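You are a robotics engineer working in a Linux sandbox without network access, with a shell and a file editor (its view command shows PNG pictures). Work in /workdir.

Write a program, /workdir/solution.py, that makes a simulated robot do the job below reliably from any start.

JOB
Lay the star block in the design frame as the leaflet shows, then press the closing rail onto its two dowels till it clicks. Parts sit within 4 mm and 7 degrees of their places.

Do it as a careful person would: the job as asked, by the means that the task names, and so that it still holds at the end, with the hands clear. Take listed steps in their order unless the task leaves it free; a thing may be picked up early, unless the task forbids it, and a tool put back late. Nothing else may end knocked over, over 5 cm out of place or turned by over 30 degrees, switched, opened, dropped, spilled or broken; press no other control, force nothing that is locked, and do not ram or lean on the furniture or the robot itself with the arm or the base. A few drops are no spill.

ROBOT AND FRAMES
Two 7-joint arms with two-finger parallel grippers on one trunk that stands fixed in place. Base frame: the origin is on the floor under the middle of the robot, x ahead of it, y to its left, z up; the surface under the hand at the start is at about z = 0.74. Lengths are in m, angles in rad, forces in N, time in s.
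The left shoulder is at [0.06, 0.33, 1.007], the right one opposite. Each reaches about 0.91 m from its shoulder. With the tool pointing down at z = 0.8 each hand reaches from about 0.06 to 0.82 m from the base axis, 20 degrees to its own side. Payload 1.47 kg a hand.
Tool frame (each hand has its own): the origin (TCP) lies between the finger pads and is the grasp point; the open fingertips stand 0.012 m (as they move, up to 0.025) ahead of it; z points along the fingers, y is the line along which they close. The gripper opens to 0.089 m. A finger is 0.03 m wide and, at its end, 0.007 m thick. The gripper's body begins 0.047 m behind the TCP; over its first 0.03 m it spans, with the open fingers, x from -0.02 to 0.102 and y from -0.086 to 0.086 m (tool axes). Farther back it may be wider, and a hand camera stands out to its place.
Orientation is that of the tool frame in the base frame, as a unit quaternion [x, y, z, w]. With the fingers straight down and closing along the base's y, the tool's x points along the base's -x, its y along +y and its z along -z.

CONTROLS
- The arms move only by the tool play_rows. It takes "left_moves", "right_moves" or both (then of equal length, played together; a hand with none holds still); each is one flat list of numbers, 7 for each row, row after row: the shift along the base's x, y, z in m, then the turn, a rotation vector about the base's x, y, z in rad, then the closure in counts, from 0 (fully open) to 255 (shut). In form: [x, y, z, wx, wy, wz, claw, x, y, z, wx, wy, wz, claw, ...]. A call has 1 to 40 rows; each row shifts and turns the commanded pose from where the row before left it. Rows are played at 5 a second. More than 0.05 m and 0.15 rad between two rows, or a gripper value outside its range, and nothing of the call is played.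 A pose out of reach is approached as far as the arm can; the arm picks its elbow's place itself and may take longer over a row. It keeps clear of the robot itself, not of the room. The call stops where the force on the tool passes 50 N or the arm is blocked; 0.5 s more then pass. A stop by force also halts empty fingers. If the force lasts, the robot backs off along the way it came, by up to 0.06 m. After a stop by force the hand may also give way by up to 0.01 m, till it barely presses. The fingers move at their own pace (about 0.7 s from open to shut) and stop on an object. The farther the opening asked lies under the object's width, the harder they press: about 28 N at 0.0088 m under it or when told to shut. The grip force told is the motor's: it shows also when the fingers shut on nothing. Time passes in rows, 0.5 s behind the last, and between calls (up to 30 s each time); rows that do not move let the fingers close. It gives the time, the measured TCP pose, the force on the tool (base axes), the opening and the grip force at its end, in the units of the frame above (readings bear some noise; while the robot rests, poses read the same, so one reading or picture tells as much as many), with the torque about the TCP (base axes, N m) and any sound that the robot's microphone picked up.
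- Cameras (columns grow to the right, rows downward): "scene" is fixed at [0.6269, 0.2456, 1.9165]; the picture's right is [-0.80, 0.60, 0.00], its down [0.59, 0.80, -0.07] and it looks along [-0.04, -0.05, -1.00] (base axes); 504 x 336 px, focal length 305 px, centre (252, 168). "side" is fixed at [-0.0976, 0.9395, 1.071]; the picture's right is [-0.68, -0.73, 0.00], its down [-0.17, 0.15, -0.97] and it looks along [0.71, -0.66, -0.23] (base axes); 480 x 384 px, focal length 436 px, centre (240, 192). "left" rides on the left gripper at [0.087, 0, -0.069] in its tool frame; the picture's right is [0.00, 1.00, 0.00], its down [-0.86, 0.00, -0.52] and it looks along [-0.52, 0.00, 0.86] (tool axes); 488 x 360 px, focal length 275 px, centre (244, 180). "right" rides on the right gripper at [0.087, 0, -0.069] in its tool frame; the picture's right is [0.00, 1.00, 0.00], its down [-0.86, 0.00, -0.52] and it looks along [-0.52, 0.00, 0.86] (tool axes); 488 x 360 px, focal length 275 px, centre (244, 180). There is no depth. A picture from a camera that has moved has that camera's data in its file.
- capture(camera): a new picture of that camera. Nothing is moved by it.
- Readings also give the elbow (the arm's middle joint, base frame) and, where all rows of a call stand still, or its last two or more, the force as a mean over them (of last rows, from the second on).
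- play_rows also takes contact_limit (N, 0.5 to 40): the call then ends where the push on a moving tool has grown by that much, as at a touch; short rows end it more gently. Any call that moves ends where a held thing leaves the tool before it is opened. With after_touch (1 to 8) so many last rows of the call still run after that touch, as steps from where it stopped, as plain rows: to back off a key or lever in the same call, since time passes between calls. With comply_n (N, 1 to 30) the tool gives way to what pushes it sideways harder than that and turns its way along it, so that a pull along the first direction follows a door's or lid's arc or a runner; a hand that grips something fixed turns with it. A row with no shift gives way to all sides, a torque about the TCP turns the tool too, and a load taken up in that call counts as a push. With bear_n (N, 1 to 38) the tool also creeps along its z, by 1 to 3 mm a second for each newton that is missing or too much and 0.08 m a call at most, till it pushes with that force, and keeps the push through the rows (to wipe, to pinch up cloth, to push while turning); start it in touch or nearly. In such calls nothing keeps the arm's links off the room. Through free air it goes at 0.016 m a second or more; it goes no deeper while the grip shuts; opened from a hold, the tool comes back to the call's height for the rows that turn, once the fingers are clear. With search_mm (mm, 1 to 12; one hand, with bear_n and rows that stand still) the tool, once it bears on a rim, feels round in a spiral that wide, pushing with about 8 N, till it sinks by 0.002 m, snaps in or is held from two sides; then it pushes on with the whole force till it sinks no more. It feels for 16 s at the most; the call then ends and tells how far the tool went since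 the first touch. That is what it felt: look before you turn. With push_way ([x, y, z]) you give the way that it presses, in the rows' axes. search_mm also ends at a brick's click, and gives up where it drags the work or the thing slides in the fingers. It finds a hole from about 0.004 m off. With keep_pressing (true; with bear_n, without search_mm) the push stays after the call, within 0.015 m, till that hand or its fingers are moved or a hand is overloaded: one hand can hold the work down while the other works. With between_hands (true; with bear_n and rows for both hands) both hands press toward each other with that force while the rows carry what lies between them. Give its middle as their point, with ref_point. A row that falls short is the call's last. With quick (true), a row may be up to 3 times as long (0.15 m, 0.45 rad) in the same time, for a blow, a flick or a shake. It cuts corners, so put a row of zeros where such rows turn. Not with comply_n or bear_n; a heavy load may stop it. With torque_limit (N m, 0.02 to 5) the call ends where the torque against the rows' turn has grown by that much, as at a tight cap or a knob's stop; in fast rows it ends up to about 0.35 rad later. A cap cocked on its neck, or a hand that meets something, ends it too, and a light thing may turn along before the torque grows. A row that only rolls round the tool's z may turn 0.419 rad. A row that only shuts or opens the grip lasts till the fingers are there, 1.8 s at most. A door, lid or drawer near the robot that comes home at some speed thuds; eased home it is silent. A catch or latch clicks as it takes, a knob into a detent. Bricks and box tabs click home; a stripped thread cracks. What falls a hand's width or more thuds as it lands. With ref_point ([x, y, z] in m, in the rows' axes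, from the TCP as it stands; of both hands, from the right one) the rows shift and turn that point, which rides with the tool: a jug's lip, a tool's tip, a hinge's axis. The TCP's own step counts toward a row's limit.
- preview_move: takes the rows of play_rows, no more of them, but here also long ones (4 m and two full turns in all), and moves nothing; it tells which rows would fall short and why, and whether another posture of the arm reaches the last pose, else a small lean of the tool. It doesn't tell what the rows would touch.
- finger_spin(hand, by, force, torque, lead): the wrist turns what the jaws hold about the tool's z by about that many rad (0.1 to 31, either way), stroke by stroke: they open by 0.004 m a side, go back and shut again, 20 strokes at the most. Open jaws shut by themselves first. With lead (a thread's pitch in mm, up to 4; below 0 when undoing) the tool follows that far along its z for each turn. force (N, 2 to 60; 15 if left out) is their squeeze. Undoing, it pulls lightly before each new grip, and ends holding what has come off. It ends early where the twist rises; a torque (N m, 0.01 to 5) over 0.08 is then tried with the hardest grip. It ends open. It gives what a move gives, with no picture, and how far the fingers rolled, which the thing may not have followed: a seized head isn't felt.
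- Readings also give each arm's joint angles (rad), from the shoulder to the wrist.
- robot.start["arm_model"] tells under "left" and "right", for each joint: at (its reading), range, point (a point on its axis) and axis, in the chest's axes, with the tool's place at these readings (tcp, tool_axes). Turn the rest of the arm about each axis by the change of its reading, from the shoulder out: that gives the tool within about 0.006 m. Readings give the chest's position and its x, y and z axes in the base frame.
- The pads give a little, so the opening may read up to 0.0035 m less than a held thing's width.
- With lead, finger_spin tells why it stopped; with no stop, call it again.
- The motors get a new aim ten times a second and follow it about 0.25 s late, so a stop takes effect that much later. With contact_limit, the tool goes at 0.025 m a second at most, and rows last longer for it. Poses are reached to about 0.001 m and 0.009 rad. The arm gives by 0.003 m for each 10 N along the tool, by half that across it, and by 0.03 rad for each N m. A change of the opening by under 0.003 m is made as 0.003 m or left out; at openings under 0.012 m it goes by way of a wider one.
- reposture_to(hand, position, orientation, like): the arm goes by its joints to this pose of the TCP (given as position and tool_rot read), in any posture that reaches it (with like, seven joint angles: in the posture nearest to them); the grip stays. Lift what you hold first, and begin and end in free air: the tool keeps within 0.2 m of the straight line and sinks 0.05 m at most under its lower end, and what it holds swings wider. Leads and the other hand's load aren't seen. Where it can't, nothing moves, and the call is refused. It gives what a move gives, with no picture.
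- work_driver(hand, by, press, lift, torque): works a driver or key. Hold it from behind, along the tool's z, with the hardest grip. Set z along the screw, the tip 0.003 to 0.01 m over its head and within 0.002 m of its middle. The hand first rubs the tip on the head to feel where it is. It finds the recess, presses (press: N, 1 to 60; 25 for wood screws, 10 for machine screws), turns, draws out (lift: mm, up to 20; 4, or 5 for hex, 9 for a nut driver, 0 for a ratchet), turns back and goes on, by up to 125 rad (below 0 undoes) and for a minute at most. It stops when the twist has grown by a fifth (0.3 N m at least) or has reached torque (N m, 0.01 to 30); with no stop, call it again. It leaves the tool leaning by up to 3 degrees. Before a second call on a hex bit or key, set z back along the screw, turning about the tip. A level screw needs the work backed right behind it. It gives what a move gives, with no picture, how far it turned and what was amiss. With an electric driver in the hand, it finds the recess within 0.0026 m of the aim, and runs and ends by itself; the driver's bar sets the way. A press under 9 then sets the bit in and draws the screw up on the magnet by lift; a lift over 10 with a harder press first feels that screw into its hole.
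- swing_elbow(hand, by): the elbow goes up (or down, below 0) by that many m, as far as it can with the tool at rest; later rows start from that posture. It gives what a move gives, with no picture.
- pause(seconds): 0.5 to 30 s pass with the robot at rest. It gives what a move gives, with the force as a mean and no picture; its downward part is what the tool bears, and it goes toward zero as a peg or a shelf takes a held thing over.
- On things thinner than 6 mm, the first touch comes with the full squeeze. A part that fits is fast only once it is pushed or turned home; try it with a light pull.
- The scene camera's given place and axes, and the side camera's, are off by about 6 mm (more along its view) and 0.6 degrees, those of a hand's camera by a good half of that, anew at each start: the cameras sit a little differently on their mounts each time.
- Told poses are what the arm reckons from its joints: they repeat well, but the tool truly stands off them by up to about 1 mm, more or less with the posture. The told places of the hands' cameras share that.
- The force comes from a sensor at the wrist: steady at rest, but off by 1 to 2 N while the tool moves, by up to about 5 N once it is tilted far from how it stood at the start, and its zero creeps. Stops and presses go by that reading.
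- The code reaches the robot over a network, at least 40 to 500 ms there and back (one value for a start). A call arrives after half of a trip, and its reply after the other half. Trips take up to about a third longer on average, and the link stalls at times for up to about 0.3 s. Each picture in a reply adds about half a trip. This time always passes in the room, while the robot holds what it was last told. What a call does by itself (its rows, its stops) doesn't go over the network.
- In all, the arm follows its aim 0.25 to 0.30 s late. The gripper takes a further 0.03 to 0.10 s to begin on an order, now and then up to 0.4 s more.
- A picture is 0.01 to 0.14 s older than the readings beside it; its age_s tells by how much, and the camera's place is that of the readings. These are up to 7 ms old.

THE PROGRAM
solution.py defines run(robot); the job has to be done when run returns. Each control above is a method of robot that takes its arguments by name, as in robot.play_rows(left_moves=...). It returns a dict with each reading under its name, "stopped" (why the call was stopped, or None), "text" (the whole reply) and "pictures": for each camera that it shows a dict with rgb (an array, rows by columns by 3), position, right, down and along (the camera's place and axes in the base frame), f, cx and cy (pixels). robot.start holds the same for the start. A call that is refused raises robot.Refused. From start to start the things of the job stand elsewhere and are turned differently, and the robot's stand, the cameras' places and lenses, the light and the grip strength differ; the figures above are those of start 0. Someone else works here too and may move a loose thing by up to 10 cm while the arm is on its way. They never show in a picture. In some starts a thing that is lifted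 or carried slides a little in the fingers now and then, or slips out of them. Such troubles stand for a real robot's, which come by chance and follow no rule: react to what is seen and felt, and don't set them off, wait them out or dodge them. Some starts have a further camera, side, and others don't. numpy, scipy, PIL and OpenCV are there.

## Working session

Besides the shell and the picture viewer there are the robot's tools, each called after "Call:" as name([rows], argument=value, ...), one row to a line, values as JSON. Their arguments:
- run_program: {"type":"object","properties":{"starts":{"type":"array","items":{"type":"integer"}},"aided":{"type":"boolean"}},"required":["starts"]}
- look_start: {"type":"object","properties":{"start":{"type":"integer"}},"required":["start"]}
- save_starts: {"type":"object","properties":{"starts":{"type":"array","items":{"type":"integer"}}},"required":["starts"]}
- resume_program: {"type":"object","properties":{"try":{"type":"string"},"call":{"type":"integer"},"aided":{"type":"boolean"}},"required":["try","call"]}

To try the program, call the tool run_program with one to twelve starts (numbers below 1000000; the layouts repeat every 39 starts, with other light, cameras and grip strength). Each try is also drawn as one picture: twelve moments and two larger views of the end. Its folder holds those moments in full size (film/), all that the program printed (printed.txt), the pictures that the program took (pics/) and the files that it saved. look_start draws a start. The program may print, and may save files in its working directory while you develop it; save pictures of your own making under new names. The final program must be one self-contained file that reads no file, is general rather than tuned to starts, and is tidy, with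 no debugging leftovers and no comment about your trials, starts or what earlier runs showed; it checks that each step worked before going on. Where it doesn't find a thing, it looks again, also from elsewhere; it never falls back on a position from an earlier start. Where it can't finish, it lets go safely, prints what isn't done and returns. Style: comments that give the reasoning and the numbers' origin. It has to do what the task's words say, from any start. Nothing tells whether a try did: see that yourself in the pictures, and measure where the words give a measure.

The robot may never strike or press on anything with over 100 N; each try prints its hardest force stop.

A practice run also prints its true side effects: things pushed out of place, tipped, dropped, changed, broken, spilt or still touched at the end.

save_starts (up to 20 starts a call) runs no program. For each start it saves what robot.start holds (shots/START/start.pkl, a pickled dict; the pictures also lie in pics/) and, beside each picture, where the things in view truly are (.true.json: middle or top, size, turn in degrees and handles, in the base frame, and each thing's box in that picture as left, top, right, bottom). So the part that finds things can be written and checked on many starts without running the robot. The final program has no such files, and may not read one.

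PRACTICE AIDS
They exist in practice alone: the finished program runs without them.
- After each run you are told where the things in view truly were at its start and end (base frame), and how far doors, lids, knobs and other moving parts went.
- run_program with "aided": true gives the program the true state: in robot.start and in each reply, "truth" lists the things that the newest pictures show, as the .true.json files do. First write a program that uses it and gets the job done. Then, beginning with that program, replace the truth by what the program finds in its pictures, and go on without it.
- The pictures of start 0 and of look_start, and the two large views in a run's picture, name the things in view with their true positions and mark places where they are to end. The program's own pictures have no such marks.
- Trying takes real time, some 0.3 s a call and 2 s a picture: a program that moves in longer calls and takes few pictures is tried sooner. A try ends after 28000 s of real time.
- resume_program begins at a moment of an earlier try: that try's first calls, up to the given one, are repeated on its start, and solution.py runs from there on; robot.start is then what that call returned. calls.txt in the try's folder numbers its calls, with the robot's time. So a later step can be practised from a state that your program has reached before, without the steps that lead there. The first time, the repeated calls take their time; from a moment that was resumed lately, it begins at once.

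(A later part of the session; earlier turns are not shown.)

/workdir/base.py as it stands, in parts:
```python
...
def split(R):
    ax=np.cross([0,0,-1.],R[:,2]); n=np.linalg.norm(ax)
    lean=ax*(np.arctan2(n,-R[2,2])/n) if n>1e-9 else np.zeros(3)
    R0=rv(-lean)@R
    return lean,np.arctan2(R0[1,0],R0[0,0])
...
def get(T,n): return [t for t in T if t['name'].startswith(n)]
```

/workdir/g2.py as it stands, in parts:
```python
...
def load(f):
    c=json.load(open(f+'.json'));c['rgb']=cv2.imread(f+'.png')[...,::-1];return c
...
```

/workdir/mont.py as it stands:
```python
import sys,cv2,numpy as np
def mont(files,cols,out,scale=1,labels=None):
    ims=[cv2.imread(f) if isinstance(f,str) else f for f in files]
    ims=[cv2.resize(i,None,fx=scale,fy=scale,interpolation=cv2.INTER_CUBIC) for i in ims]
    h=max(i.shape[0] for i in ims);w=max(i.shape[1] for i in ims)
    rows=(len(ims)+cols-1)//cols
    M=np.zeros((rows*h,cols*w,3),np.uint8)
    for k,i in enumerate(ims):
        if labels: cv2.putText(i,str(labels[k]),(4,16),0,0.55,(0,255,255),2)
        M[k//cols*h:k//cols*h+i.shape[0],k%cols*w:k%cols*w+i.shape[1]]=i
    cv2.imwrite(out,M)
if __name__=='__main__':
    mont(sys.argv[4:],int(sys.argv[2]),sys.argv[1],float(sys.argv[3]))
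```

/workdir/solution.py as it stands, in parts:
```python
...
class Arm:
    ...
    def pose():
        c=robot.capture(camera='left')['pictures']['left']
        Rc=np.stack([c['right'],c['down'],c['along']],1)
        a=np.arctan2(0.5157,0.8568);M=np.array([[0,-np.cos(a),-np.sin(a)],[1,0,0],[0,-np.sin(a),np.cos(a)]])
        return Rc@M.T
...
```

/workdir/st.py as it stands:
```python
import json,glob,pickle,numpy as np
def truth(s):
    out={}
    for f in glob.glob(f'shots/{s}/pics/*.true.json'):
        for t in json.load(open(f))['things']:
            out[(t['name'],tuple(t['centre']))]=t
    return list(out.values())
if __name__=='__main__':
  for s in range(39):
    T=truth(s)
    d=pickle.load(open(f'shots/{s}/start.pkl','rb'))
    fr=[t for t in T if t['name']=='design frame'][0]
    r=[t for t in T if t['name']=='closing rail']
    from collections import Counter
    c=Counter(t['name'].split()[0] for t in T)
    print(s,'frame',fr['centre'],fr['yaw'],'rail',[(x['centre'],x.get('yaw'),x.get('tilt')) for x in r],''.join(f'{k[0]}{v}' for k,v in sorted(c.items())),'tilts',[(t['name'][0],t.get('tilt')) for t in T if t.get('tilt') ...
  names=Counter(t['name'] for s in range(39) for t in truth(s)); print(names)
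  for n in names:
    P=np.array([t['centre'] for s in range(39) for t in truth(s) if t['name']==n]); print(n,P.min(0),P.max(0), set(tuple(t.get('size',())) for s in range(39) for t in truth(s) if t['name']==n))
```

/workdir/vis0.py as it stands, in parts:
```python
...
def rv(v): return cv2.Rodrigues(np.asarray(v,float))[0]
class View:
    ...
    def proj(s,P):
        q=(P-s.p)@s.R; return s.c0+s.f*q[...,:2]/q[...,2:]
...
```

```bash
cd /workdir; cat > cs.py <<'E'
from vis0 import *
from st import truth
rng=np.random.default_rng(0)
from collections import defaultdict
D=defaultdict(list)
for s in range(39):
    d=pickle.load(open(f'shots/{s}/start.pkl','rb'));T=truth(s)
    for h in('left','right'):
        v=View(d['pictures'][h]);L=np.log(cv2.blur(v.img,(3,3))+4);F=np.stack([L[...,0]-L[...,2],L[...,1]-(L[...,0]+L[...,2])/2,L.mean(2)],-1)
        ref=np.median(F[:100,100:388].reshape(-1,3),0)
        if not .15<ref[0]<.7: print('odd',s,h,ref);continue
        D['ref'].append(ref[None])
        def add(k,P):
            uv=v.proj(P).round().astype(int);ok=(uv[:,0]>0)&(uv[:,0]<487)&(uv[:,1]>0)&(uv[:,1]<235)
            if ok.all(): D[k].append(F[uv[:,1],uv[:,0]]-ref)
        add('table',np.c_[rng.uniform(.33,.4,200),rng.uniform(-.05,.05,200)+v.p[1],np.full(200,.74)])
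        for t in T:
            if 'yaw' not in t or t.get('tilt'): continue
            R=rv([0,0,np.radians(t['yaw'])]);c=np.r_[t['centre'][:2],t['foot_top_z'][0]];n=t['name'].split()[0];q=rng.uniform(-1,1,(300,2))
            if 'square patch' in t['name']: q*=.025;q=q[np.linalg.norm(q,axis=1)>.018];add(n,np.c_[q,q[:,0]*0+.006]@R.T+c);add('knob',np.c_[q*.06,q[:,0]*0+.02]@R.T+c)
            if 'triangle patch' in t['name']: q*=.025;q=q[(np.linalg.norm(q+.0122,axis=1)>.016)&(q.sum(1)<-.006)];add(n,np.c_[q,q[:,0]*0+.006]@R.T+c)
            if n=='closing': add(n,np.c_[q*[.1,.004],q[:,0]*0+.016]@R.T+c)
            if n=='design': add('floor',np.c_[q*.08,q[:,0]*0+.018]@R.T+c);add('wall',np.c_[q*[.003,.08]+[.106,0],q[:,0]*0+.026]@R.T+c)
            if n=='star': add('felt',np.c_[q*.1,q[:,0]*0+.008]@R.T+c)
for k,a in D.items():
    m=np.array([np.median(x,0) for x in a]);al=np.concatenate(a)
    print(f'{k:8s}{len(a):4d} medians min',m.min(0).round(2),'mid',np.median(m,0).round(2),'max',m.max(0).round(2),' px 10/90',np.percentile(al,10,0).round(2),np.percentile(al,90,0).round(2))
E
python3 cs.py; python3 -c "
from mont import *
mont(['shots/%d/pics/000_%s.png'%(i,h) for i,h in [(2,'right'),(4,'left'),(10,'right'),(11,'left'),(14,'right'),(15,'left'),(22,'right'),(23,'left'),(27,'right'),(29,'left'),(34,'right'),(36,'left')]],4,'v/a.png',1)"
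```

```text
odd 1 left [0.091 0.069 5.155]
odd 11 left [0.014 0.055 5.065]
odd 12 right [0.137 0.026 5.074]
odd 31 right [-0.011  0.014  4.694]
ref       74 medians min [0.17 0.01 4.84] mid [0.25 0.04 5.08] max [0.39 0.07 5.33]  px 10/90 [0.2  0.03 4.96] [0.32 0.06 5.22]
table     39 medians min [-0.01 -0.   -0.09] mid [-0.   -0.    0.01] max [0.   0.   0.03]  px 10/90 [-0.01 -0.01 -0.04] [0.01 0.   0.03]
blue      42 medians min [-0.7  -0.04 -0.31] mid [-0.65 -0.04 -0.13] max [-0.6  -0.03 -0.  ]  px 10/90 [-0.7  -0.05 -0.23] [-0.52 -0.03 -0.  ]
knob      85 medians min [-0.45 -0.05 -0.72] mid [ 0.18  0.02 -0.2 ] max [0.66 0.14 0.04]  px 10/90 [-0.02 -0.02 -0.48] [ 0.36  0.04 -0.03]
red      148 medians min [ 0.05 -0.42 -0.55] mid [ 0.28 -0.33 -0.37] max [ 0.42 -0.16 -0.14]  px 10/90 [ 0.1  -0.43 -0.53] [ 0.43 -0.16 -0.14]
white    139 medians min [-0.25 -0.04 -0.28] mid [-0.22 -0.03  0.12] max [-0.14 -0.02  0.31]  px 10/90 [-0.24 -0.04 -0.06] [-0.2  -0.03  0.23]
wall      15 medians min [ 0.11 -0.07 -0.75] mid [ 0.17 -0.06 -0.62] max [ 0.23 -0.05 -0.48]  px 10/90 [ 0.09 -0.07 -0.72] [ 0.25 -0.05 -0.55]
felt       7 medians min [-0.34 -0.04 -0.53] mid [-0.33 -0.03 -0.45] max [-0.3  -0.03 -0.37]  px 10/90 [-0.34 -0.06 -0.61] [-0.11 -0.02 -0.31]
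yellow    23 medians min [ 0.86  0.25 -0.62] mid [ 1.14  0.36 -0.5 ] max [ 1.24  0.41 -0.37]  px 10/90 [ 0.5   0.13 -0.64] [ 1.31  0.44 -0.25]
floor     16 medians min [-0.25  0.02 -0.3 ] mid [-0.23  0.03 -0.22] max [-0.22  0.03 -0.1 ]  px 10/90 [-0.24  0.02 -0.28] [-0.22  0.03 -0.15]
```

View /workdir/v/a.png

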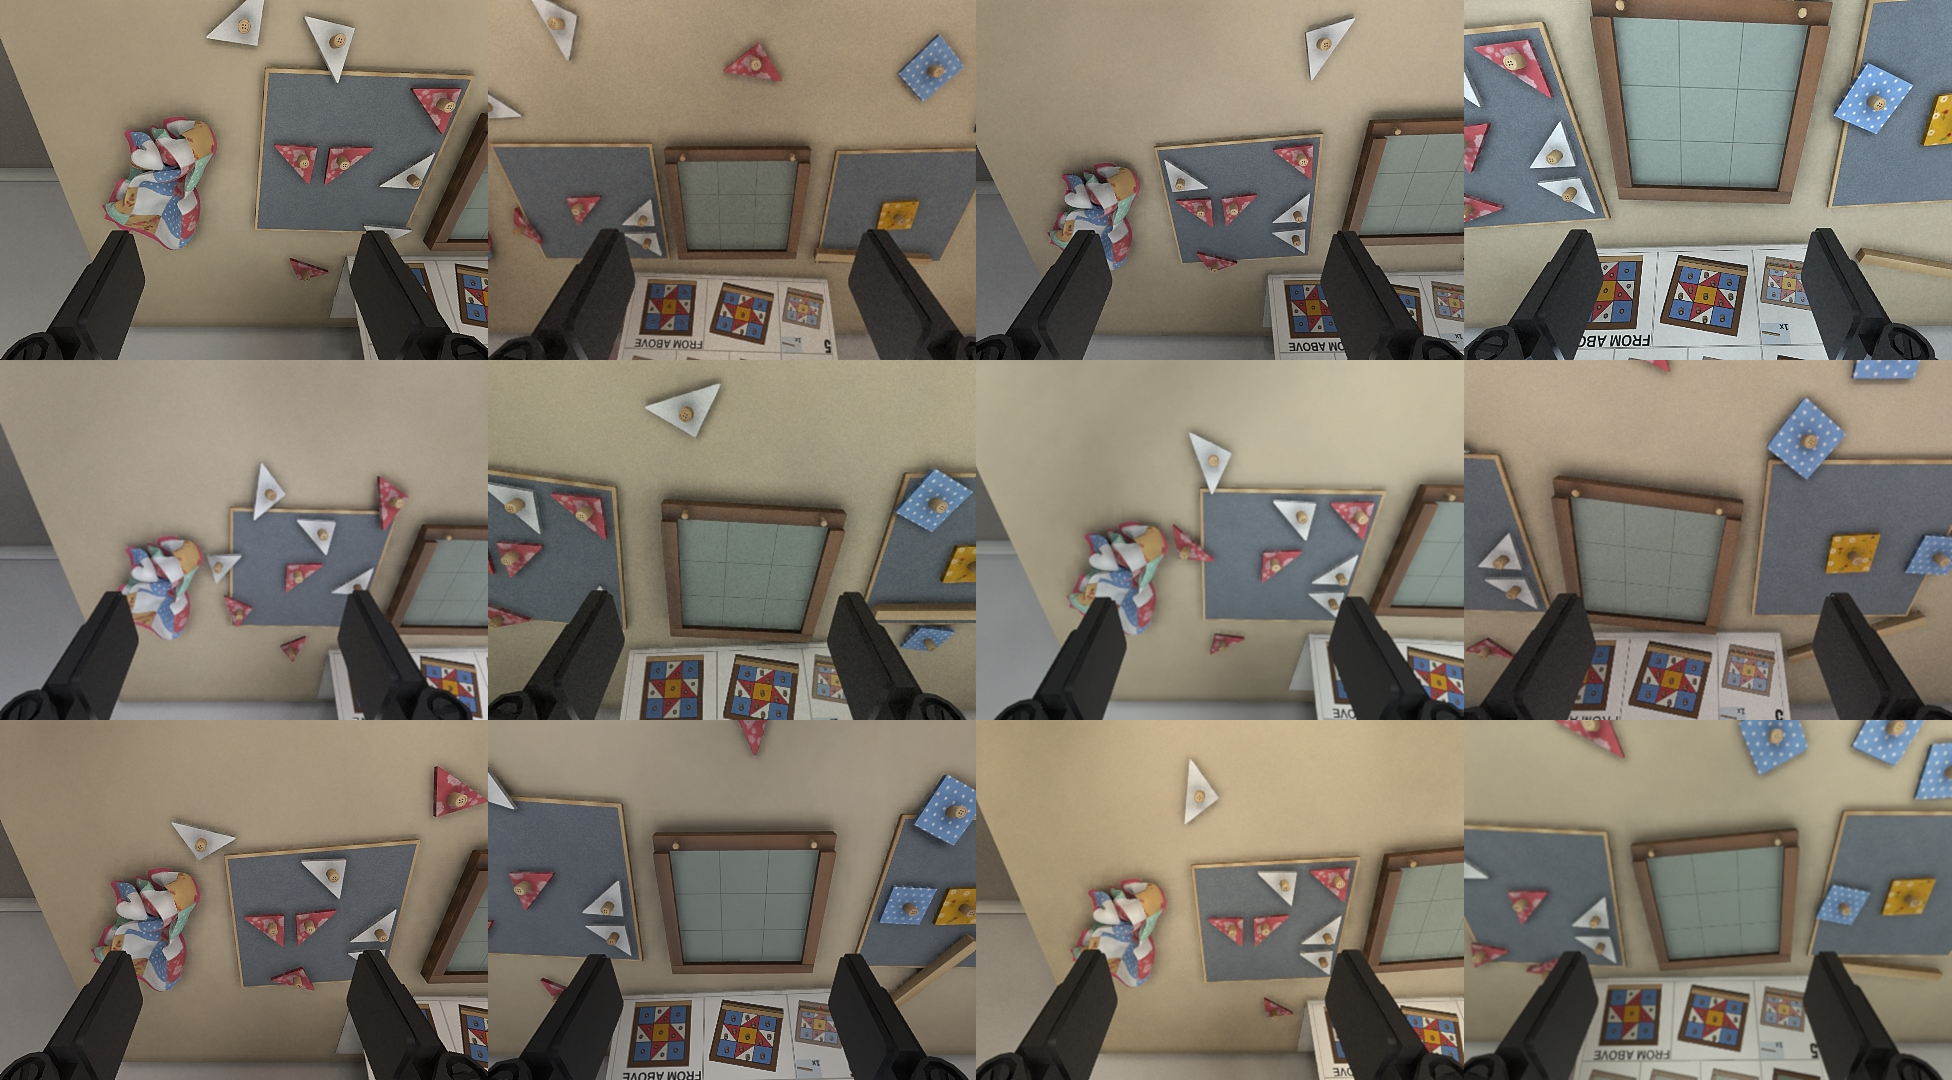

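```bash
cd /workdir; mkdir -p src; cat > src/a_head.py <<'E'
import cv2
import numpy as np
from scipy.spatial.transform import Rotation

MM, DEG = 1e-3, np.pi / 180
UP = np.array([0.0, 0.0, 1.0])
TABLE_Z = 0.74


# ---------------------------------------------------------------- geometry

def wrap(angle):
    return (angle + np.pi) % (2 * np.pi) - np.pi


def unit(v):
    return v / np.linalg.norm(v)


def rot(vector):
    return cv2.Rodrigues(np.array(vector, float))[0]


def rot_z(angle):
    return rot([0, 0, angle])


def rotvec(matrix):
    return Rotation.from_matrix(matrix).as_rotvec()


class Pose:
    """A rigid placing: pose(points) maps points, pose * other chains two."""

    def __init__(self, p=(0, 0, 0), R=None):
        self.p = np.array(p, float)
        self.R = np.eye(3) if R is None else R

    def __call__(self, points):
        return np.asarray(points) @ self.R.T + self.p

    def __mul__(self, other):
        return Pose(self(other.p), self.R @ other.R)

    def inv(self):
        return Pose(-self.R.T @ self.p, self.R.T)

    def shifted(self, by):
        return Pose(self.p + by, self.R)

    @property
    def yaw(self):
        """Heading of the x axis once the z axis is swung upright (or straight down)."""
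        R, sign = self.R, np.sign(self.R[2, 2])
        return np.arctan2(R[1, 0] - sign * R[0, 1], R[0, 0] + sign * R[1, 1])

    @property
    def tilt(self):
        return np.arccos(min(1.0, abs(self.R[2, 2])))


def flat(x, y, z, yaw):
    return Pose([x, y, z], rot_z(yaw))
E
cat > src/arm0.py <<'E'
CAMERA=np.array([0.087,0,-0.069])
FLIP=np.diag([1.,-1,-1])
def tool_axes(heading,pitch=0.0): return rot_z(heading)@FLIP@rot([0,pitch,0])
class Arm:
    def __init__(s,robot,side):
        s.robot,s.side=robot,side;s.shoulder=np.array(robot.start['chest position'])+robot.start['arm_model'][side]['point'][0];s.claw=0;s.read(robot.start);s.aim=s.pose
    def read(s,r):
        s.r=r;s.pose=Pose(r[s.side+'_position'],Rotation.from_quat(r[s.side+'_tool_rot']).as_matrix());s.width=r[s.side+'_width'];s.force=np.array(r[s.side+'_ft_force']);return r
    def bearing(s,p): return np.arctan2(p[1]-s.shoulder[1],p[0]-s.shoulder[0])
    def twist(s,P): return wrap(P.yaw-s.bearing(P.p))
    def stretch(s,P):
        v=P([0,0,-.247])-s.shoulder;a=v@P.R[:,2];return np.hypot(a,np.sqrt(v@v-a*a)-.076)
    def path(s,a,b):
        turn=s.twist(b)+s.bearing(b.p)-s.twist(a)-s.bearing(a.p);rest=rotvec(rot_z(-turn)@b.R@a.R.T)
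        n=int(max(np.linalg.norm(b.p-a.p)/.045,np.hypot(turn,np.linalg.norm(rest))/.14))+1
        return [Pose(a.p+t*(b.p-a.p),rot_z(t*turn)@rot(t*rest)@a.R) for t in np.arange(1,n+1)/n]
    def go(s,*goals,settle=2,**k):
        way=[s.aim]
        for g in goals: way+=s.path(way[-1],g)
        rows=[[*(b.p-a.p),*rotvec(b.R@a.R.T),s.claw] for a,b in zip(way,way[1:])]+[[0]*6+[s.claw]]*settle
        for i in range(0,len(rows),40): r=s.read(s.robot.play_rows(**{s.side+'_moves':[float(x) for row in rows[i:i+40] for x in row]},**k))
        e=s.pose.p-way[-1].p;s.aim=way[-1]
        if r['stopped'] or np.linalg.norm(e)>.002: s.aim=s.pose;print(s.side,'OFF',way[-1].p.round(3),(e*1e3).round(1),r['stopped'],r[s.side+'_joint angles'],[l for l in r['text'].split('\n') if 'reach' in l],round(s.stretch(way[-1]),3))
        return r
E
cat > e.py <<'E'
import pickle,time
def run(robot):
    L,R=Arm(robot,'left'),Arm(robot,'right');shots=[];T={};t0=time.time()
    def note(r):
        for t in r.get('truth') or []: T[(t['name'],tuple(t['centre']))]=t
    note(robot.start)
    def look(a,tag):
        r=robot.capture(camera=a.side);note(r);c=dict(r['pictures'][a.side]);c.update(tag=tag,side=a.side,width=a.width,tp=a.pose.p,tR=a.pose.R,q=a.r[a.side+'_joint angles']);shots.append(c)
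    def above(a,x,y,z=1.18):
        Rm=tool_axes(a.bearing([x,y]),31*DEG);return Pose(np.array([x,y,z])-Rm@CAMERA,Rm)
    def park(a):
        p=np.array([.33,np.sign(a.shoulder[1])*.56,1.05]);a.go(Pose(p,tool_axes(a.bearing(p))),settle=0)
    def hover(a,p,h,twist):
        for pitch in range(0,60,5):
            Rm=rot_z(a.bearing(p))@rot([0,-pitch*DEG,0])@tool_axes(twist if pitch<25 else 0)
            if max(a.stretch(Pose(p-Rm[:,2]*k,Rm)) for k in(0,h))<.64: break
        return Pose(p-Rm[:,2]*h,Rm)
    def visit(a,p,hs,twist,tag):
        g=hover(a,p,hs[0],twist);z=max(g.p[2],.88)
        a.go(Pose([*a.aim.p[:2],max(z,a.aim.p[2])],a.aim.R),g.shifted([0,0,z-g.p[2]]),g);look(a,tag)
        for h in hs[1:]: a.go(g.shifted(g.R[:,2]*(hs[0]-h)));look(a,tag+'2')
    def pieces(a):
        n=0
        for t in list(T.values()):
            if ('patch' in t['name'] or 'rail' in t['name']) and (a is L)==('triangle' not in t['name']):
                p=np.array(t['centre'])
                if t.get('tilt') or 'rail' in t['name'] or np.linalg.norm((p-a.shoulder)[:2])>.74 or p[0]<.33: visit(a,p,(.11,.055),np.random.uniform(-.7,.7),t['name'])
    def cal(a):
        f=np.array([t for t in T.values() if 'frame' in t['name']][0]['centre']);v=(f-a.shoulder)*[1,1,0];d=np.linalg.norm(v)
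        for tw,h in((-120,.17),(0,.22),(120,.17),(60,.10)): visit(a,f-v/d*max(0,d-.66),(h,),tw*DEG,'cal')
    L.claw=R.claw=170
    park(R)
    for x,y in((.42,.22),(.50,.60),(.72,.40)): L.go(above(L,x,y));look(L,'survey')
    cal(L);pieces(L);L.go(L.aim.shifted([-.05,0,.1]));park(L)
    for x,y in((.42,-.22),(.75,-.18)): R.go(above(R,x,y));look(R,'survey')
    cal(R);pieces(R)
    pickle.dump((shots,list(T.values())),open('shots.pkl','wb'));print('real',time.time()-t0)
E
cat src/a_head.py src/arm0.py e.py > solution.py
```

```text
(no output)
```

Call:
run_program(starts=[3,8,14,17,18,22,23,29], aided=true)

```text
start 3: the program ran to its end; ended at 90 s after 45 calls; force stops 0; side effects: none; picture: runs/007_start3/film.png
truly, at the start (base frame, m): design frame middle [0.642, 0.069, 0.755], turned -92.0 degrees; yellow square patch middle [0.647, 0.362, 0.759], turned -96.0 degrees; blue square patch middle [0.512, 0.467, 0.757], turned 6.0 degrees; red triangle patch middle [0.369, 0.015, 0.752], turned 151.0 degrees; white triangle patch middle [0.386, -0.115, 0.752], turned 144.0 degrees; blue square patch middle [0.798, 0.412, 0.758], turned 122.0 degrees; red triangle patch middle [0.635, -0.216, 0.759], turned 3.0 degrees; white triangle patch middle [0.555, -0.299, 0.759], turned 92.0 degrees; blue square patch middle [0.698, 0.454, 0.759], turned 102.0 degrees; red triangle patch middle [0.635, -0.296, 0.759], turned -92.0 degrees; white triangle patch middle [0.637, -0.13, 0.759], turned 178.0 degrees; blue square patch middle [0.353, 0.246, 0.751], turned 174.0 degrees; red triangle patch middle [0.91, -0.239, 0.752], turned -122.0 degrees; white triangle patch middle [0.718, -0.13, 0.759], turned -87.0 degrees; closing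 rail middle [0.604, 0.479, 0.756], turned -100.0 degrees; star block triangle parts board middle [0.636, -0.215, 0.744], turned -90.0 degrees
truly, at the end (base frame, m): design frame middle [0.642, 0.069, 0.755], turned -92.0 degrees; yellow square patch middle [0.647, 0.362, 0.759], turned -96.0 degrees; blue square patch middle [0.512, 0.467, 0.757], turned 6.0 degrees; red triangle patch middle [0.369, 0.015, 0.752], turned 151.0 degrees; white triangle patch middle [0.386, -0.115, 0.752], turned 144.0 degrees; blue square patch middle [0.798, 0.412, 0.758], turned 122.0 degrees; red triangle patch middle [0.635, -0.216, 0.759], turned 3.0 degrees; white triangle patch middle [0.555, -0.299, 0.759], turned 92.0 degrees; blue square patch middle [0.698, 0.454, 0.759], turned 102.0 degrees; red triangle patch middle [0.635, -0.296, 0.759], turned -92.0 degrees; white triangle patch middle [0.637, -0.13, 0.759], turned 178.0 degrees; blue square patch middle [0.353, 0.246, 0.751], turned 174.0 degrees; red triangle patch middle [0.91, -0.239, 0.752], turned -122.0 degrees; white triangle patch middle [0.718, -0.13, 0.759], turned -87.0 degrees; closing rail middle [0.604, 0.479, 0.756], turned -100.0 degrees; star block triangle parts board middle [0.636, -0.215, 0.744], turned -90.0 degrees
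left OFF [0.642 0.069 0.925] [-1.6  1.  -1.4] None [0.073, 0.674, 0.518, 1.297, -0.332, 1.255, -1.916] [] 0.585
right OFF [0.605 0.043 0.925] [ 0.6 -0.9  1.8] None [0.461, 0.737, 0.234, 1.119, -0.164, 1.306, -2.012] [] 0.607
real 57.095046281814575

start 8: the program ran to its end; ended at 47 s after 33 calls; force stops 0; side effects: none; picture: runs/007_start8/film.png
truly, at the start (base frame, m): design frame middle [0.576, 0.121, 0.755], turned -92.0 degrees; yellow square patch middle [0.586, 0.405, 0.759], turned -87.0 degrees; blue square patch middle [0.503, 0.488, 0.759], turned -93.0 degrees; red triangle patch middle [0.355, 0.021, 0.752], turned -53.0 degrees; white triangle patch middle [0.521, -0.073, 0.759], turned 10.0 degrees; blue square patch middle [0.588, 0.309, 0.759], turned -18.0 degrees; red triangle patch middle [0.599, -0.182, 0.759], turned 2.0 degrees; white triangle patch middle [0.39, -0.361, 0.752], turned -106.0 degrees; blue square patch middle [0.586, 0.525, 0.759], turned -180.0 degrees; red triangle patch middle [0.697, -0.307, 0.759], turned -138.0 degrees; white triangle patch middle [0.603, -0.096, 0.759], turned 177.0 degrees; blue square patch middle [0.369, 0.385, 0.751], turned 142.0 degrees; red triangle patch middle [0.685, -0.183, 0.759], turned 87.0 degrees; white triangle patch middle [0.683, -0.097, 0.759], turned -88.0 degrees; closing rail middle [0.723, 0.432, 0.754], turned -82.0 degrees; doll quilt middle [0.591, -0.432, 0.759], its own corners [[0.567, -0.474, 0.741], [0.502, -0.421, 0.741], [0.723, -0.432, 0.741], [0.675, -0.547, 0.741]], 26% lying open
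truly, at the end (base frame, m): design frame middle [0.576, 0.121, 0.755], turned -92.0 degrees; yellow square patch middle [0.586, 0.405, 0.759], turned -87.0 degrees; blue square patch middle [0.503, 0.488, 0.759], turned -93.0 degrees; red triangle patch middle [0.355, 0.021, 0.752], turned -53.0 degrees; white triangle patch middle [0.521, -0.073, 0.759], turned 10.0 degrees; blue square patch middle [0.588, 0.309, 0.759], turned -18.0 degrees; red triangle patch middle [0.599, -0.182, 0.759], turned 2.0 degrees; white triangle patch middle [0.39, -0.361, 0.752], turned -106.0 degrees; blue square patch middle [0.586, 0.525, 0.759], turned -180.0 degrees; red triangle patch middle [0.697, -0.307, 0.759], turned -138.0 degrees; white triangle patch middle [0.603, -0.096, 0.759], turned 177.0 degrees; blue square patch middle [0.369, 0.385, 0.751], turned 142.0 degrees; red triangle patch middle [0.685, -0.183, 0.759], turned 87.0 degrees; white triangle patch middle [0.683, -0.097, 0.759], turned -88.0 degrees; closing rail middle [0.723, 0.432, 0.754], turned -82.0 degrees; star block triangle parts board middle [0.6, -0.18, 0.744], turned -91.0 degrees
right OFF [ 0.33 -0.56  1.05] [ 90.4 138.1 -20.7] None [2.196, -1.901, -0.438, 2.032, -1.353, 2.716, -3.065] ["right hand out of reach, approached as far as the arm can: row 8 (row 8: the arm would meet the robot's body; short by 0.015 m and 0.14 rad)"] 0.402
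left OFF [0.33 0.56 1.05] [ 1.  -0.5  1.9] None [-0.508, -0.426, -0.159, 2.204, -0.065, 1.361, 0.066] [] 0.402
right OFF [ 0.383 -0.231  1.076] [  37.3 -190.4  -46.5] None [2.192, -1.897, -0.443, 2.032, -1.349, 2.712, -3.063] ["right hand out of reach, approached as far as the arm can: row 1 (row 1: the arm would meet the robot's body; short by 0.01 m and 0.14 rad)"] 0.282
right OFF [ 0.712 -0.188  1.076] [-291.9 -233.5  -46.5] None [2.192, -1.897, -0.443, 2.032, -1.349, 2.712, -3.063] ["right hand out of reach, approached as far as the arm can: row 1 (row 1: the arm would meet the robot's body; short by 0.021 m and 0.14 rad)"] 0.533
right OFF [0.557 0.104 0.925] [ -94.5 -360.5   70.5] None [2.613, -1.963, -0.513, 2.016, -1.545, 2.674, -3.063] ["right hand out of reach, approached as far as the arm can: row 6 (row 6: the arm would meet the robot's body; short by 0.039 m and 0.052 rad)"] 0.607
right OFF [0.557 0.104 0.975] [ -94.5 -361.3   20.7] None [2.611, -1.963, -0.513, 2.018, -1.545, 2.674, -3.063] ['right hand out of reach, approached as far as the arm can: row 2 (row 2: joint 7 at its end (1 is at the shoulder); short by 0.02 m and 0.14 rad)'] 0.622
right OFF [0.557 0.104 0.925] [ -94.5 -361.3   70.7] None [2.611, -1.963, -0.513, 2.018, -1.545, 2.674, -3.063] ['right hand out of reach, approached as far as the arm can: row 2 (row 2: joint 7 at its end (1 is at the shoulder); short by 0.011 m and 0.14 rad)'] 0.607
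right OFF [0.557 0.104 0.855] [ -94.5 -361.3  140.7] None [2.611, -1.963, -0.513, 2.018, -1.545, 2.674, -3.063] ['right hand out of reach, approached as far as the arm can: row 2 (row 2: joint 7 at its end (1 is at the shoulder); short by 0.015 m and 0.14 rad)'] 0.592
real 32.40034031867981

start 14: the program ran to its end; ended at 88 s after 49 calls; force stops 0; side effects: none; picture: runs/007_start14/film.png
truly, at the start (base frame, m): design frame middle [0.645, 0.065, 0.755], turned -91.0 degrees; yellow square patch middle [0.646, 0.367, 0.759], turned -80.0 degrees; blue square patch middle [0.472, 0.356, 0.751], turned 177.0 degrees; red triangle patch middle [0.487, -0.125, 0.759], turned -122.0 degrees; white triangle patch middle [0.545, -0.221, 0.759], turned -95.0 degrees; blue square patch middle [0.441, 0.234, 0.751], turned 124.0 degrees; red triangle patch middle [0.628, -0.226, 0.759], turned 1.0 degrees; white triangle patch middle [0.609, -0.359, 0.759], turned 12.0 degrees; blue square patch middle [0.62, 0.483, 0.759], turned 27.0 degrees; red triangle patch middle [0.709, -0.355, 0.759], turned -120.0 degrees; white triangle patch middle [0.633, -0.141, 0.759], turned 176.0 degrees; blue square patch middle [0.668, 0.275, 0.759], turned -68.0 degrees; red triangle patch middle [0.832, -0.212, 0.752], turned 31.0 degrees; white triangle patch middle [0.468, -0.309, 0.758], turned -142.0 degrees; closing rail middle [0.735, 0.378, 0.756], turned -83.0 degrees; star block triangle parts board middle [0.629, -0.225, 0.744], turned -92.0 degrees
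truly, at the end (base frame, m): design frame middle [0.645, 0.065, 0.755], turned -91.0 degrees; yellow square patch middle [0.646, 0.367, 0.759], turned -80.0 degrees; blue square patch middle [0.472, 0.356, 0.751], turned 177.0 degrees; red triangle patch middle [0.487, -0.125, 0.759], turned -122.0 degrees; white triangle patch middle [0.545, -0.221, 0.759], turned -95.0 degrees; blue square patch middle [0.441, 0.234, 0.751], turned 124.0 degrees; red triangle patch middle [0.628, -0.226, 0.759], turned 1.0 degrees; white triangle patch middle [0.609, -0.359, 0.759], turned 12.0 degrees; blue square patch middle [0.62, 0.483, 0.759], turned 27.0 degrees; red triangle patch middle [0.709, -0.355, 0.759], turned -120.0 degrees; white triangle patch middle [0.633, -0.141, 0.759], turned 176.0 degrees; blue square patch middle [0.668, 0.275, 0.759], turned -68.0 degrees; red triangle patch middle [0.832, -0.212, 0.752], turned 31.0 degrees; white triangle patch middle [0.468, -0.309, 0.758], turned -142.0 degrees; closing rail middle [0.735, 0.378, 0.756], turned -83.0 degrees; star block triangle parts board middle [0.629, -0.225, 0.744], turned -92.0 degrees
left OFF [0.33 0.56 1.05] [-1.7 -0.1 -1.4] None [-0.635, -0.431, -0.063, 2.224, -0.023, 1.346, 0.016] [] 0.402
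right OFF [ 0.487 -0.125  0.869] [-0.3 -0.4  2.1] None [-0.262, 0.18, 0.728, 2.168, -0.157, 0.846, 0.614] [] 0.412
real 56.34271001815796

start 17: the program ran to its end; ended at 89 s after 41 calls; force stops 0; side effects: none; picture: runs/007_start17/film.png
truly, at the start (base frame, m): design frame middle [0.576, 0.17, 0.755], turned -90.0 degrees; yellow square patch middle [0.597, 0.485, 0.759], turned -87.0 degrees; blue square patch middle [0.76, 0.545, 0.756], turned 115.0 degrees; red triangle patch middle [0.483, -0.034, 0.759], turned -91.0 degrees; white triangle patch middle [0.479, -0.117, 0.759], turned -96.0 degrees; blue square patch middle [0.594, 0.599, 0.759], turned 125.0 degrees; red triangle patch middle [0.562, -0.124, 0.759], turned 0.0 degrees; white triangle patch middle [0.412, -0.264, 0.751], turned -148.0 degrees; blue square patch middle [0.497, 0.582, 0.759], turned -60.0 degrees; red triangle patch middle [0.557, -0.204, 0.759], turned -95.0 degrees; white triangle patch middle [0.569, -0.039, 0.759], turned 175.0 degrees; blue square patch middle [0.722, 0.45, 0.759], turned -158.0 degrees; red triangle patch middle [0.652, -0.25, 0.759], turned 139.0 degrees; white triangle patch middle [0.649, -0.043, 0.759], turned -90.0 degrees; closing rail middle [0.343, 0.361, 0.748], turned -73.0 degrees; star block triangle parts board middle [0.563, -0.123, 0.744], turned -93.0 degrees
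truly, at the end (base frame, m): design frame middle [0.576, 0.17, 0.755], turned -90.0 degrees; yellow square patch middle [0.597, 0.485, 0.759], turned -87.0 degrees; blue square patch middle [0.76, 0.545, 0.756], turned 115.0 degrees; red triangle patch middle [0.483, -0.034, 0.759], turned -91.0 degrees; white triangle patch middle [0.479, -0.117, 0.759], turned -96.0 degrees; blue square patch middle [0.594, 0.599, 0.759], turned 125.0 degrees; red triangle patch middle [0.562, -0.124, 0.759], turned 0.0 degrees; white triangle patch middle [0.412, -0.264, 0.751], turned -148.0 degrees; blue square patch middle [0.497, 0.582, 0.759], turned -60.0 degrees; red triangle patch middle [0.557, -0.204, 0.759], turned -95.0 degrees; white triangle patch middle [0.569, -0.039, 0.759], turned 175.0 degrees; blue square patch middle [0.722, 0.45, 0.759], turned -158.0 degrees; red triangle patch middle [0.652, -0.25, 0.759], turned 139.0 degrees; white triangle patch middle [0.649, -0.043, 0.759], turned -90.0 degrees; closing rail middle [0.343, 0.361, 0.748], turned -73.0 degrees; star block triangle parts board middle [0.563, -0.123, 0.744], turned -93.0 degrees
real 55.62879180908203

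start 18: the program ran to its end; ended at 102 s after 57 calls; force stops 0; side effects: none; picture: runs/007_start18/film.png
truly, at the start (base frame, m): design frame middle [0.603, 0.206, 0.755], turned -88.0 degrees; yellow square patch middle [0.625, 0.485, 0.759], turned -83.0 degrees; blue square patch middle [0.477, 0.597, 0.758], turned -36.0 degrees; red triangle patch middle [0.534, -0.011, 0.759], turned -80.0 degrees; white triangle patch middle [0.519, -0.103, 0.759], turned 39.0 degrees; blue square patch middle [0.474, 0.417, 0.756], turned 121.0 degrees; red triangle patch middle [0.629, -0.084, 0.759], turned 11.0 degrees; white triangle patch middle [0.742, -0.189, 0.759], turned 146.0 degrees; blue square patch middle [0.637, 0.637, 0.756], turned -175.0 degrees; red triangle patch middle [0.491, -0.225, 0.751], turned 152.0 degrees; white triangle patch middle [0.619, 0.001, 0.759], turned -174.0 degrees; blue square patch middle [0.827, 0.474, 0.751], turned -169.0 degrees; red triangle patch middle [0.871, -0.062, 0.752], turned 119.0 degrees; white triangle patch middle [0.698, 0.013, 0.759], turned -79.0 degrees; closing rail middle [0.715, 0.491, 0.756], turned -86.0 degrees; star block triangle parts board middle [0.63, -0.082, 0.744], turned -82.0 degrees
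truly, at the end (base frame, m): design frame middle [0.603, 0.206, 0.755], turned -88.0 degrees; yellow square patch middle [0.625, 0.485, 0.759], turned -83.0 degrees; blue square patch middle [0.477, 0.597, 0.758], turned -36.0 degrees; red triangle patch middle [0.534, -0.011, 0.759], turned -80.0 degrees; white triangle patch middle [0.519, -0.103, 0.759], turned 39.0 degrees; blue square patch middle [0.474, 0.417, 0.756], turned 121.0 degrees; red triangle patch middle [0.629, -0.084, 0.759], turned 11.0 degrees; white triangle patch middle [0.742, -0.189, 0.759], turned 146.0 degrees; blue square patch middle [0.637, 0.637, 0.756], turned -175.0 degrees; red triangle patch middle [0.491, -0.225, 0.751], turned 152.0 degrees; white triangle patch middle [0.619, 0.001, 0.759], turned -174.0 degrees; blue square patch middle [0.827, 0.474, 0.751], turned -169.0 degrees; red triangle patch middle [0.871, -0.062, 0.752], turned 119.0 degrees; white triangle patch middle [0.698, 0.013, 0.759], turned -79.0 degrees; closing rail middle [0.715, 0.491, 0.756], turned -86.0 degrees; star block triangle parts board middle [0.63, -0.082, 0.744], turned -82.0 degrees
right OFF [ 0.797 -0.086  0.83 ] [-0.1 -1.4  1.5] None [0.372, 0.883, -0.024, 1.508, 0.325, -0.033, -0.281] [] 0.551
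real 66.36938762664795

start 22: the program ran to its end; ended at 58 s after 45 calls; force stops 0; side effects: none; picture: runs/007_start22/film.png
truly, at the start (base frame, m): design frame middle [0.608, 0.018, 0.755], turned -92.0 degrees; yellow square patch middle [0.636, 0.305, 0.759], turned -87.0 degrees; blue square patch middle [0.658, 0.515, 0.751], turned -98.0 degrees; red triangle patch middle [0.543, -0.184, 0.759], turned -89.0 degrees; white triangle patch middle [0.542, -0.267, 0.759], turned -94.0 degrees; blue square patch middle [0.509, 0.234, 0.759], turned -97.0 degrees; red triangle patch middle [0.625, -0.271, 0.759], turned 2.0 degrees; white triangle patch middle [0.459, -0.392, 0.756], turned -116.0 degrees; blue square patch middle [0.686, 0.201, 0.759], turned 110.0 degrees; red triangle patch middle [0.581, -0.41, 0.758], turned 94.0 degrees; white triangle patch middle [0.629, -0.185, 0.759], turned 177.0 degrees; blue square patch middle [0.591, 0.219, 0.759], turned 85.0 degrees; red triangle patch middle [0.83, -0.355, 0.752], turned -11.0 degrees; white triangle patch middle [0.709, -0.187, 0.759], turned -88.0 degrees; closing rail middle [0.803, 0.308, 0.754], turned -7.0 degrees; star block triangle parts board middle [0.626, -0.269, 0.744], turned -91.0 degrees
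truly, at the end (base frame, m): design frame middle [0.608, 0.018, 0.755], turned -92.0 degrees; yellow square patch middle [0.636, 0.305, 0.759], turned -87.0 degrees; blue square patch middle [0.658, 0.515, 0.751], turned -98.0 degrees; red triangle patch middle [0.543, -0.184, 0.759], turned -89.0 degrees; white triangle patch middle [0.542, -0.267, 0.759], turned -94.0 degrees; blue square patch middle [0.509, 0.234, 0.759], turned -97.0 degrees; red triangle patch middle [0.625, -0.271, 0.759], turned 2.0 degrees; white triangle patch middle [0.459, -0.392, 0.756], turned -116.0 degrees; blue square patch middle [0.686, 0.201, 0.759], turned 110.0 degrees; red triangle patch middle [0.581, -0.41, 0.758], turned 94.0 degrees; white triangle patch middle [0.629, -0.185, 0.759], turned 177.0 degrees; blue square patch middle [0.591, 0.219, 0.759], turned 85.0 degrees; red triangle patch middle [0.83, -0.355, 0.752], turned -11.0 degrees; white triangle patch middle [0.709, -0.187, 0.759], turned -88.0 degrees; closing rail middle [0.803, 0.308, 0.754], turned -7.0 degrees; star block triangle parts board middle [0.626, -0.269, 0.744], turned -91.0 degrees
y; short by 0.043 m and 0.052 rad)"] 0.596
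right OFF [0.608 0.018 0.975] [-154.6 -343.3   38.8] None [2.475, -1.936, -0.459, 2.018, -1.473, 2.717, -3.061] ['right hand out of reach, approached as far as the arm can: row 2 (row 2: joint 7 at its end (1 is at the shoulder); short by 0.02 m and 0.14 rad)'] 0.612
right OFF [0.608 0.018 0.925] [-154.6 -343.1   88.8] None [2.475, -1.936, -0.461, 2.018, -1.473, 2.717, -3.061] ['right hand out of reach, approached as far as the arm can: row 2 (row 2: joint 7 at its end (1 is at the shoulder); short by 0.011 m and 0.14 rad)'] 0.596
right OFF [0.608 0.018 0.855] [-154.6 -343.1  158.8] None [2.475, -1.936, -0.461, 2.018, -1.473, 2.717, -3.061] ['right hand out of reach, approached as far as the arm can: row 2 (row 2: joint 7 at its end (1 is at the shoulder); short by 0.015 m and 0.14 rad)'] 0.581
right OFF [ 0.459 -0.392  0.866] [ -5.6  66.9 147.8] None [2.475, -1.936, -0.461, 2.018, -1.473, 2.717, -3.061] ['right hand out of reach, approached as far as the arm can: row 2 (row 2: joint 7 at its end (1 is at the shoulder); short by 0.011 m and 0.14 rad)'] 0.345
right OFF [ 0.459 -0.392  0.811] [ -5.6  66.9 202.8] None [2.475, -1.936, -0.461, 2.018, -1.473, 2.717, -3.061] ['right hand out of reach, approached as far as the arm can: row 1 (row 1: joint 7 at its end (1 is at the shoulder); short by 0.015 m and 0.14 rad)'] 0.332
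right OFF [ 0.581 -0.41   0.868] [-127.6   84.9  145.8] None [2.475, -1.936, -0.461, 2.018, -1.473, 2.717, -3.061] ['right hand out of reach, approached as far as the arm can: row 2 (row 2: joint 7 at its end (1 is at the shoulder); short by 0.019 m and 0.122 rad)'] 0.464
right OFF [ 0.581 -0.41   0.813] [-127.6   84.9  200.8] None [2.475, -1.936, -0.461, 2.018, -1.473, 2.717, -3.061] ['right hand out of reach, approached as far as the arm can: row 1 (row 1: joint 7 at its end (1 is at the shoulder); short by 0.023 m and 0.122 rad)'] 0.454
right OFF [ 0.802 -0.354  0.858] [-348.1   29.   155.5] None [2.475, -1.936, -0.461, 2.018, -1.473, 2.717, -3.061] ['right hand out of reach, approached as far as the arm can: row 2 (row 2: joint 7 at its end (1 is at the shoulder); short by 0.022 m and 0.14 rad)'] 0.609
right OFF [ 0.816 -0.355  0.805] [-362.4   29.4  208.7] None [2.475, -1.936, -0.461, 2.018, -1.473, 2.717, -3.061] ['right hand out of reach, approached as far as the arm can: row 1 (row 1: joint 7 at its end (1 is at the shoulder); short by 0.025 m and 0.14 rad)'] 0.619
real 40.72730803489685

start 23: the program ran to its end; ended at 97 s after 49 calls; force stops 0; side effects: none; picture: runs/007_start23/film.png
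truly, at the start (base frame, m): design frame middle [0.605, 0.018, 0.755], turned -98.0 degrees; yellow square patch middle [0.586, 0.305, 0.759], turned -87.0 degrees; blue square patch middle [0.342, 0.284, 0.751], turned 0.0 degrees; red triangle patch middle [0.35, 0.027, 0.752], turned -68.0 degrees; white triangle patch middle [0.449, -0.213, 0.761], turned -36.0 degrees; blue square patch middle [0.359, 0.435, 0.751], turned 177.0 degrees; red triangle patch middle [0.572, -0.279, 0.759], turned 0.0 degrees; white triangle patch middle [0.488, -0.358, 0.759], turned 89.0 degrees; blue square patch middle [0.589, 0.425, 0.759], turned 86.0 degrees; red triangle patch middle [0.636, -0.415, 0.759], turned 6.0 degrees; white triangle patch middle [0.579, -0.193, 0.759], turned 175.0 degrees; blue square patch middle [0.433, 0.214, 0.757], turned -126.0 degrees; red triangle patch middle [0.813, -0.301, 0.752], turned -60.0 degrees; white triangle patch middle [0.659, -0.197, 0.759], turned -90.0 degrees; closing rail middle [0.768, 0.358, 0.748], turned 117.0 degrees; doll quilt middle [0.591, -0.532, 0.759], its own corners [[0.567, -0.574, 0.741], [0.502, -0.521, 0.741], [0.723, -0.532, 0.741], [0.675, -0.647, 0.741]], 26% lying open
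truly, at the end (base frame, m): design frame middle [0.605, 0.018, 0.755], turned -98.0 degrees; yellow square patch middle [0.586, 0.305, 0.759], turned -87.0 degrees; blue square patch middle [0.342, 0.284, 0.751], turned 0.0 degrees; red triangle patch middle [0.35, 0.027, 0.752], turned -68.0 degrees; white triangle patch middle [0.449, -0.213, 0.761], turned -36.0 degrees; blue square patch middle [0.359, 0.435, 0.751], turned 177.0 degrees; red triangle patch middle [0.572, -0.279, 0.759], turned 0.0 degrees; white triangle patch middle [0.488, -0.358, 0.759], turned 89.0 degrees; blue square patch middle [0.589, 0.425, 0.759], turned 86.0 degrees; red triangle patch middle [0.636, -0.415, 0.759], turned 6.0 degrees; white triangle patch middle [0.579, -0.193, 0.759], turned 175.0 degrees; blue square patch middle [0.433, 0.214, 0.757], turned -126.0 degrees; red triangle patch middle [0.813, -0.301, 0.752], turned -60.0 degrees; white triangle patch middle [0.659, -0.197, 0.759], turned -90.0 degrees; closing rail middle [0.768, 0.358, 0.748], turned 117.0 degrees; star block triangle parts board middle [0.573, -0.277, 0.744], turned -93.0 degrees
left OFF [0.713 0.358 0.903] [-1.   1.5 -1.3] None [-0.047, 0.62, 0.005, 1.386, -0.007, 1.051, 0.358] [] 0.573
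left OFF [0.33 0.56 1.05] [ 2.2 -0.7  0.5] None [-0.412, -0.436, -0.236, 2.21, -0.096, 1.354, 0.103] [] 0.402
real 61.29340481758118

start 29: the program ran to its end; ended at 104 s after 49 calls; force stops 0; side effects: none; picture: runs/007_start29/film.png
truly, at the start (base frame, m): design frame middle [0.589, 0.116, 0.755], turned -90.0 degrees; yellow square patch middle [0.583, 0.44, 0.759], turned -88.0 degrees; blue square patch middle [0.465, 0.5, 0.759], turned 78.0 degrees; red triangle patch middle [0.346, 0.137, 0.752], turned 29.0 degrees; white triangle patch middle [0.427, -0.198, 0.76], turned -64.0 degrees; blue square patch middle [0.445, 0.365, 0.758], turned -114.0 degrees; red triangle patch middle [0.558, -0.174, 0.759], turned -1.0 degrees; white triangle patch middle [0.438, -0.295, 0.76], turned 81.0 degrees; blue square patch middle [0.654, 0.59, 0.756], turned 89.0 degrees; red triangle patch middle [0.641, -0.291, 0.759], turned 5.0 degrees; white triangle patch middle [0.566, -0.089, 0.759], turned 174.0 degrees; blue square patch middle [0.582, 0.357, 0.759], turned -93.0 degrees; red triangle patch middle [0.766, -0.208, 0.752], turned 101.0 degrees; white triangle patch middle [0.646, -0.094, 0.759], turned -91.0 degrees; closing rail middle [0.743, 0.429, 0.754], turned 155.0 degrees; star block triangle parts board middle [0.559, -0.173, 0.744], turned -94.0 degrees
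truly, at the end (base frame, m): design frame middle [0.589, 0.116, 0.755], turned -90.0 degrees; yellow square patch middle [0.583, 0.44, 0.759], turned -88.0 degrees; blue square patch middle [0.465, 0.5, 0.759], turned 78.0 degrees; red triangle patch middle [0.346, 0.137, 0.752], turned 29.0 degrees; white triangle patch middle [0.427, -0.198, 0.76], turned -64.0 degrees; blue square patch middle [0.445, 0.365, 0.758], turned -114.0 degrees; red triangle patch middle [0.558, -0.174, 0.759], turned -1.0 degrees; white triangle patch middle [0.438, -0.295, 0.76], turned 81.0 degrees; blue square patch middle [0.654, 0.59, 0.756], turned 89.0 degrees; red triangle patch middle [0.641, -0.291, 0.759], turned 5.0 degrees; white triangle patch middle [0.566, -0.089, 0.759], turned 174.0 degrees; blue square patch middle [0.582, 0.357, 0.759], turned -93.0 degrees; red triangle patch middle [0.766, -0.208, 0.752], turned 101.0 degrees; white triangle patch middle [0.646, -0.094, 0.759], turned -91.0 degrees; closing rail middle [0.743, 0.429, 0.754], turned 155.0 degrees; star block triangle parts board middle [0.559, -0.173, 0.744], turned -94.0 degrees
right OFF [0.564 0.095 0.925] [1.  1.2 1.8] None [0.939, 0.764, -0.407, 1.107, 0.286, 1.323, 1.96] [] 0.607
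right OFF [ 0.427 -0.198  0.87 ] [-1.3 -1.7  0.7] None [0.546, -0.129, -0.202, 2.482, -0.04, 0.787, 0.386] [] 0.333
real 66.49429869651794
```

```bash
ls /workdir/runs
```

```text
003_start0
004_start0
005_start0
006_start1
007_start14
007_start17
007_start18
007_start22
007_start23
007_start29
007_start3
007_start8
```

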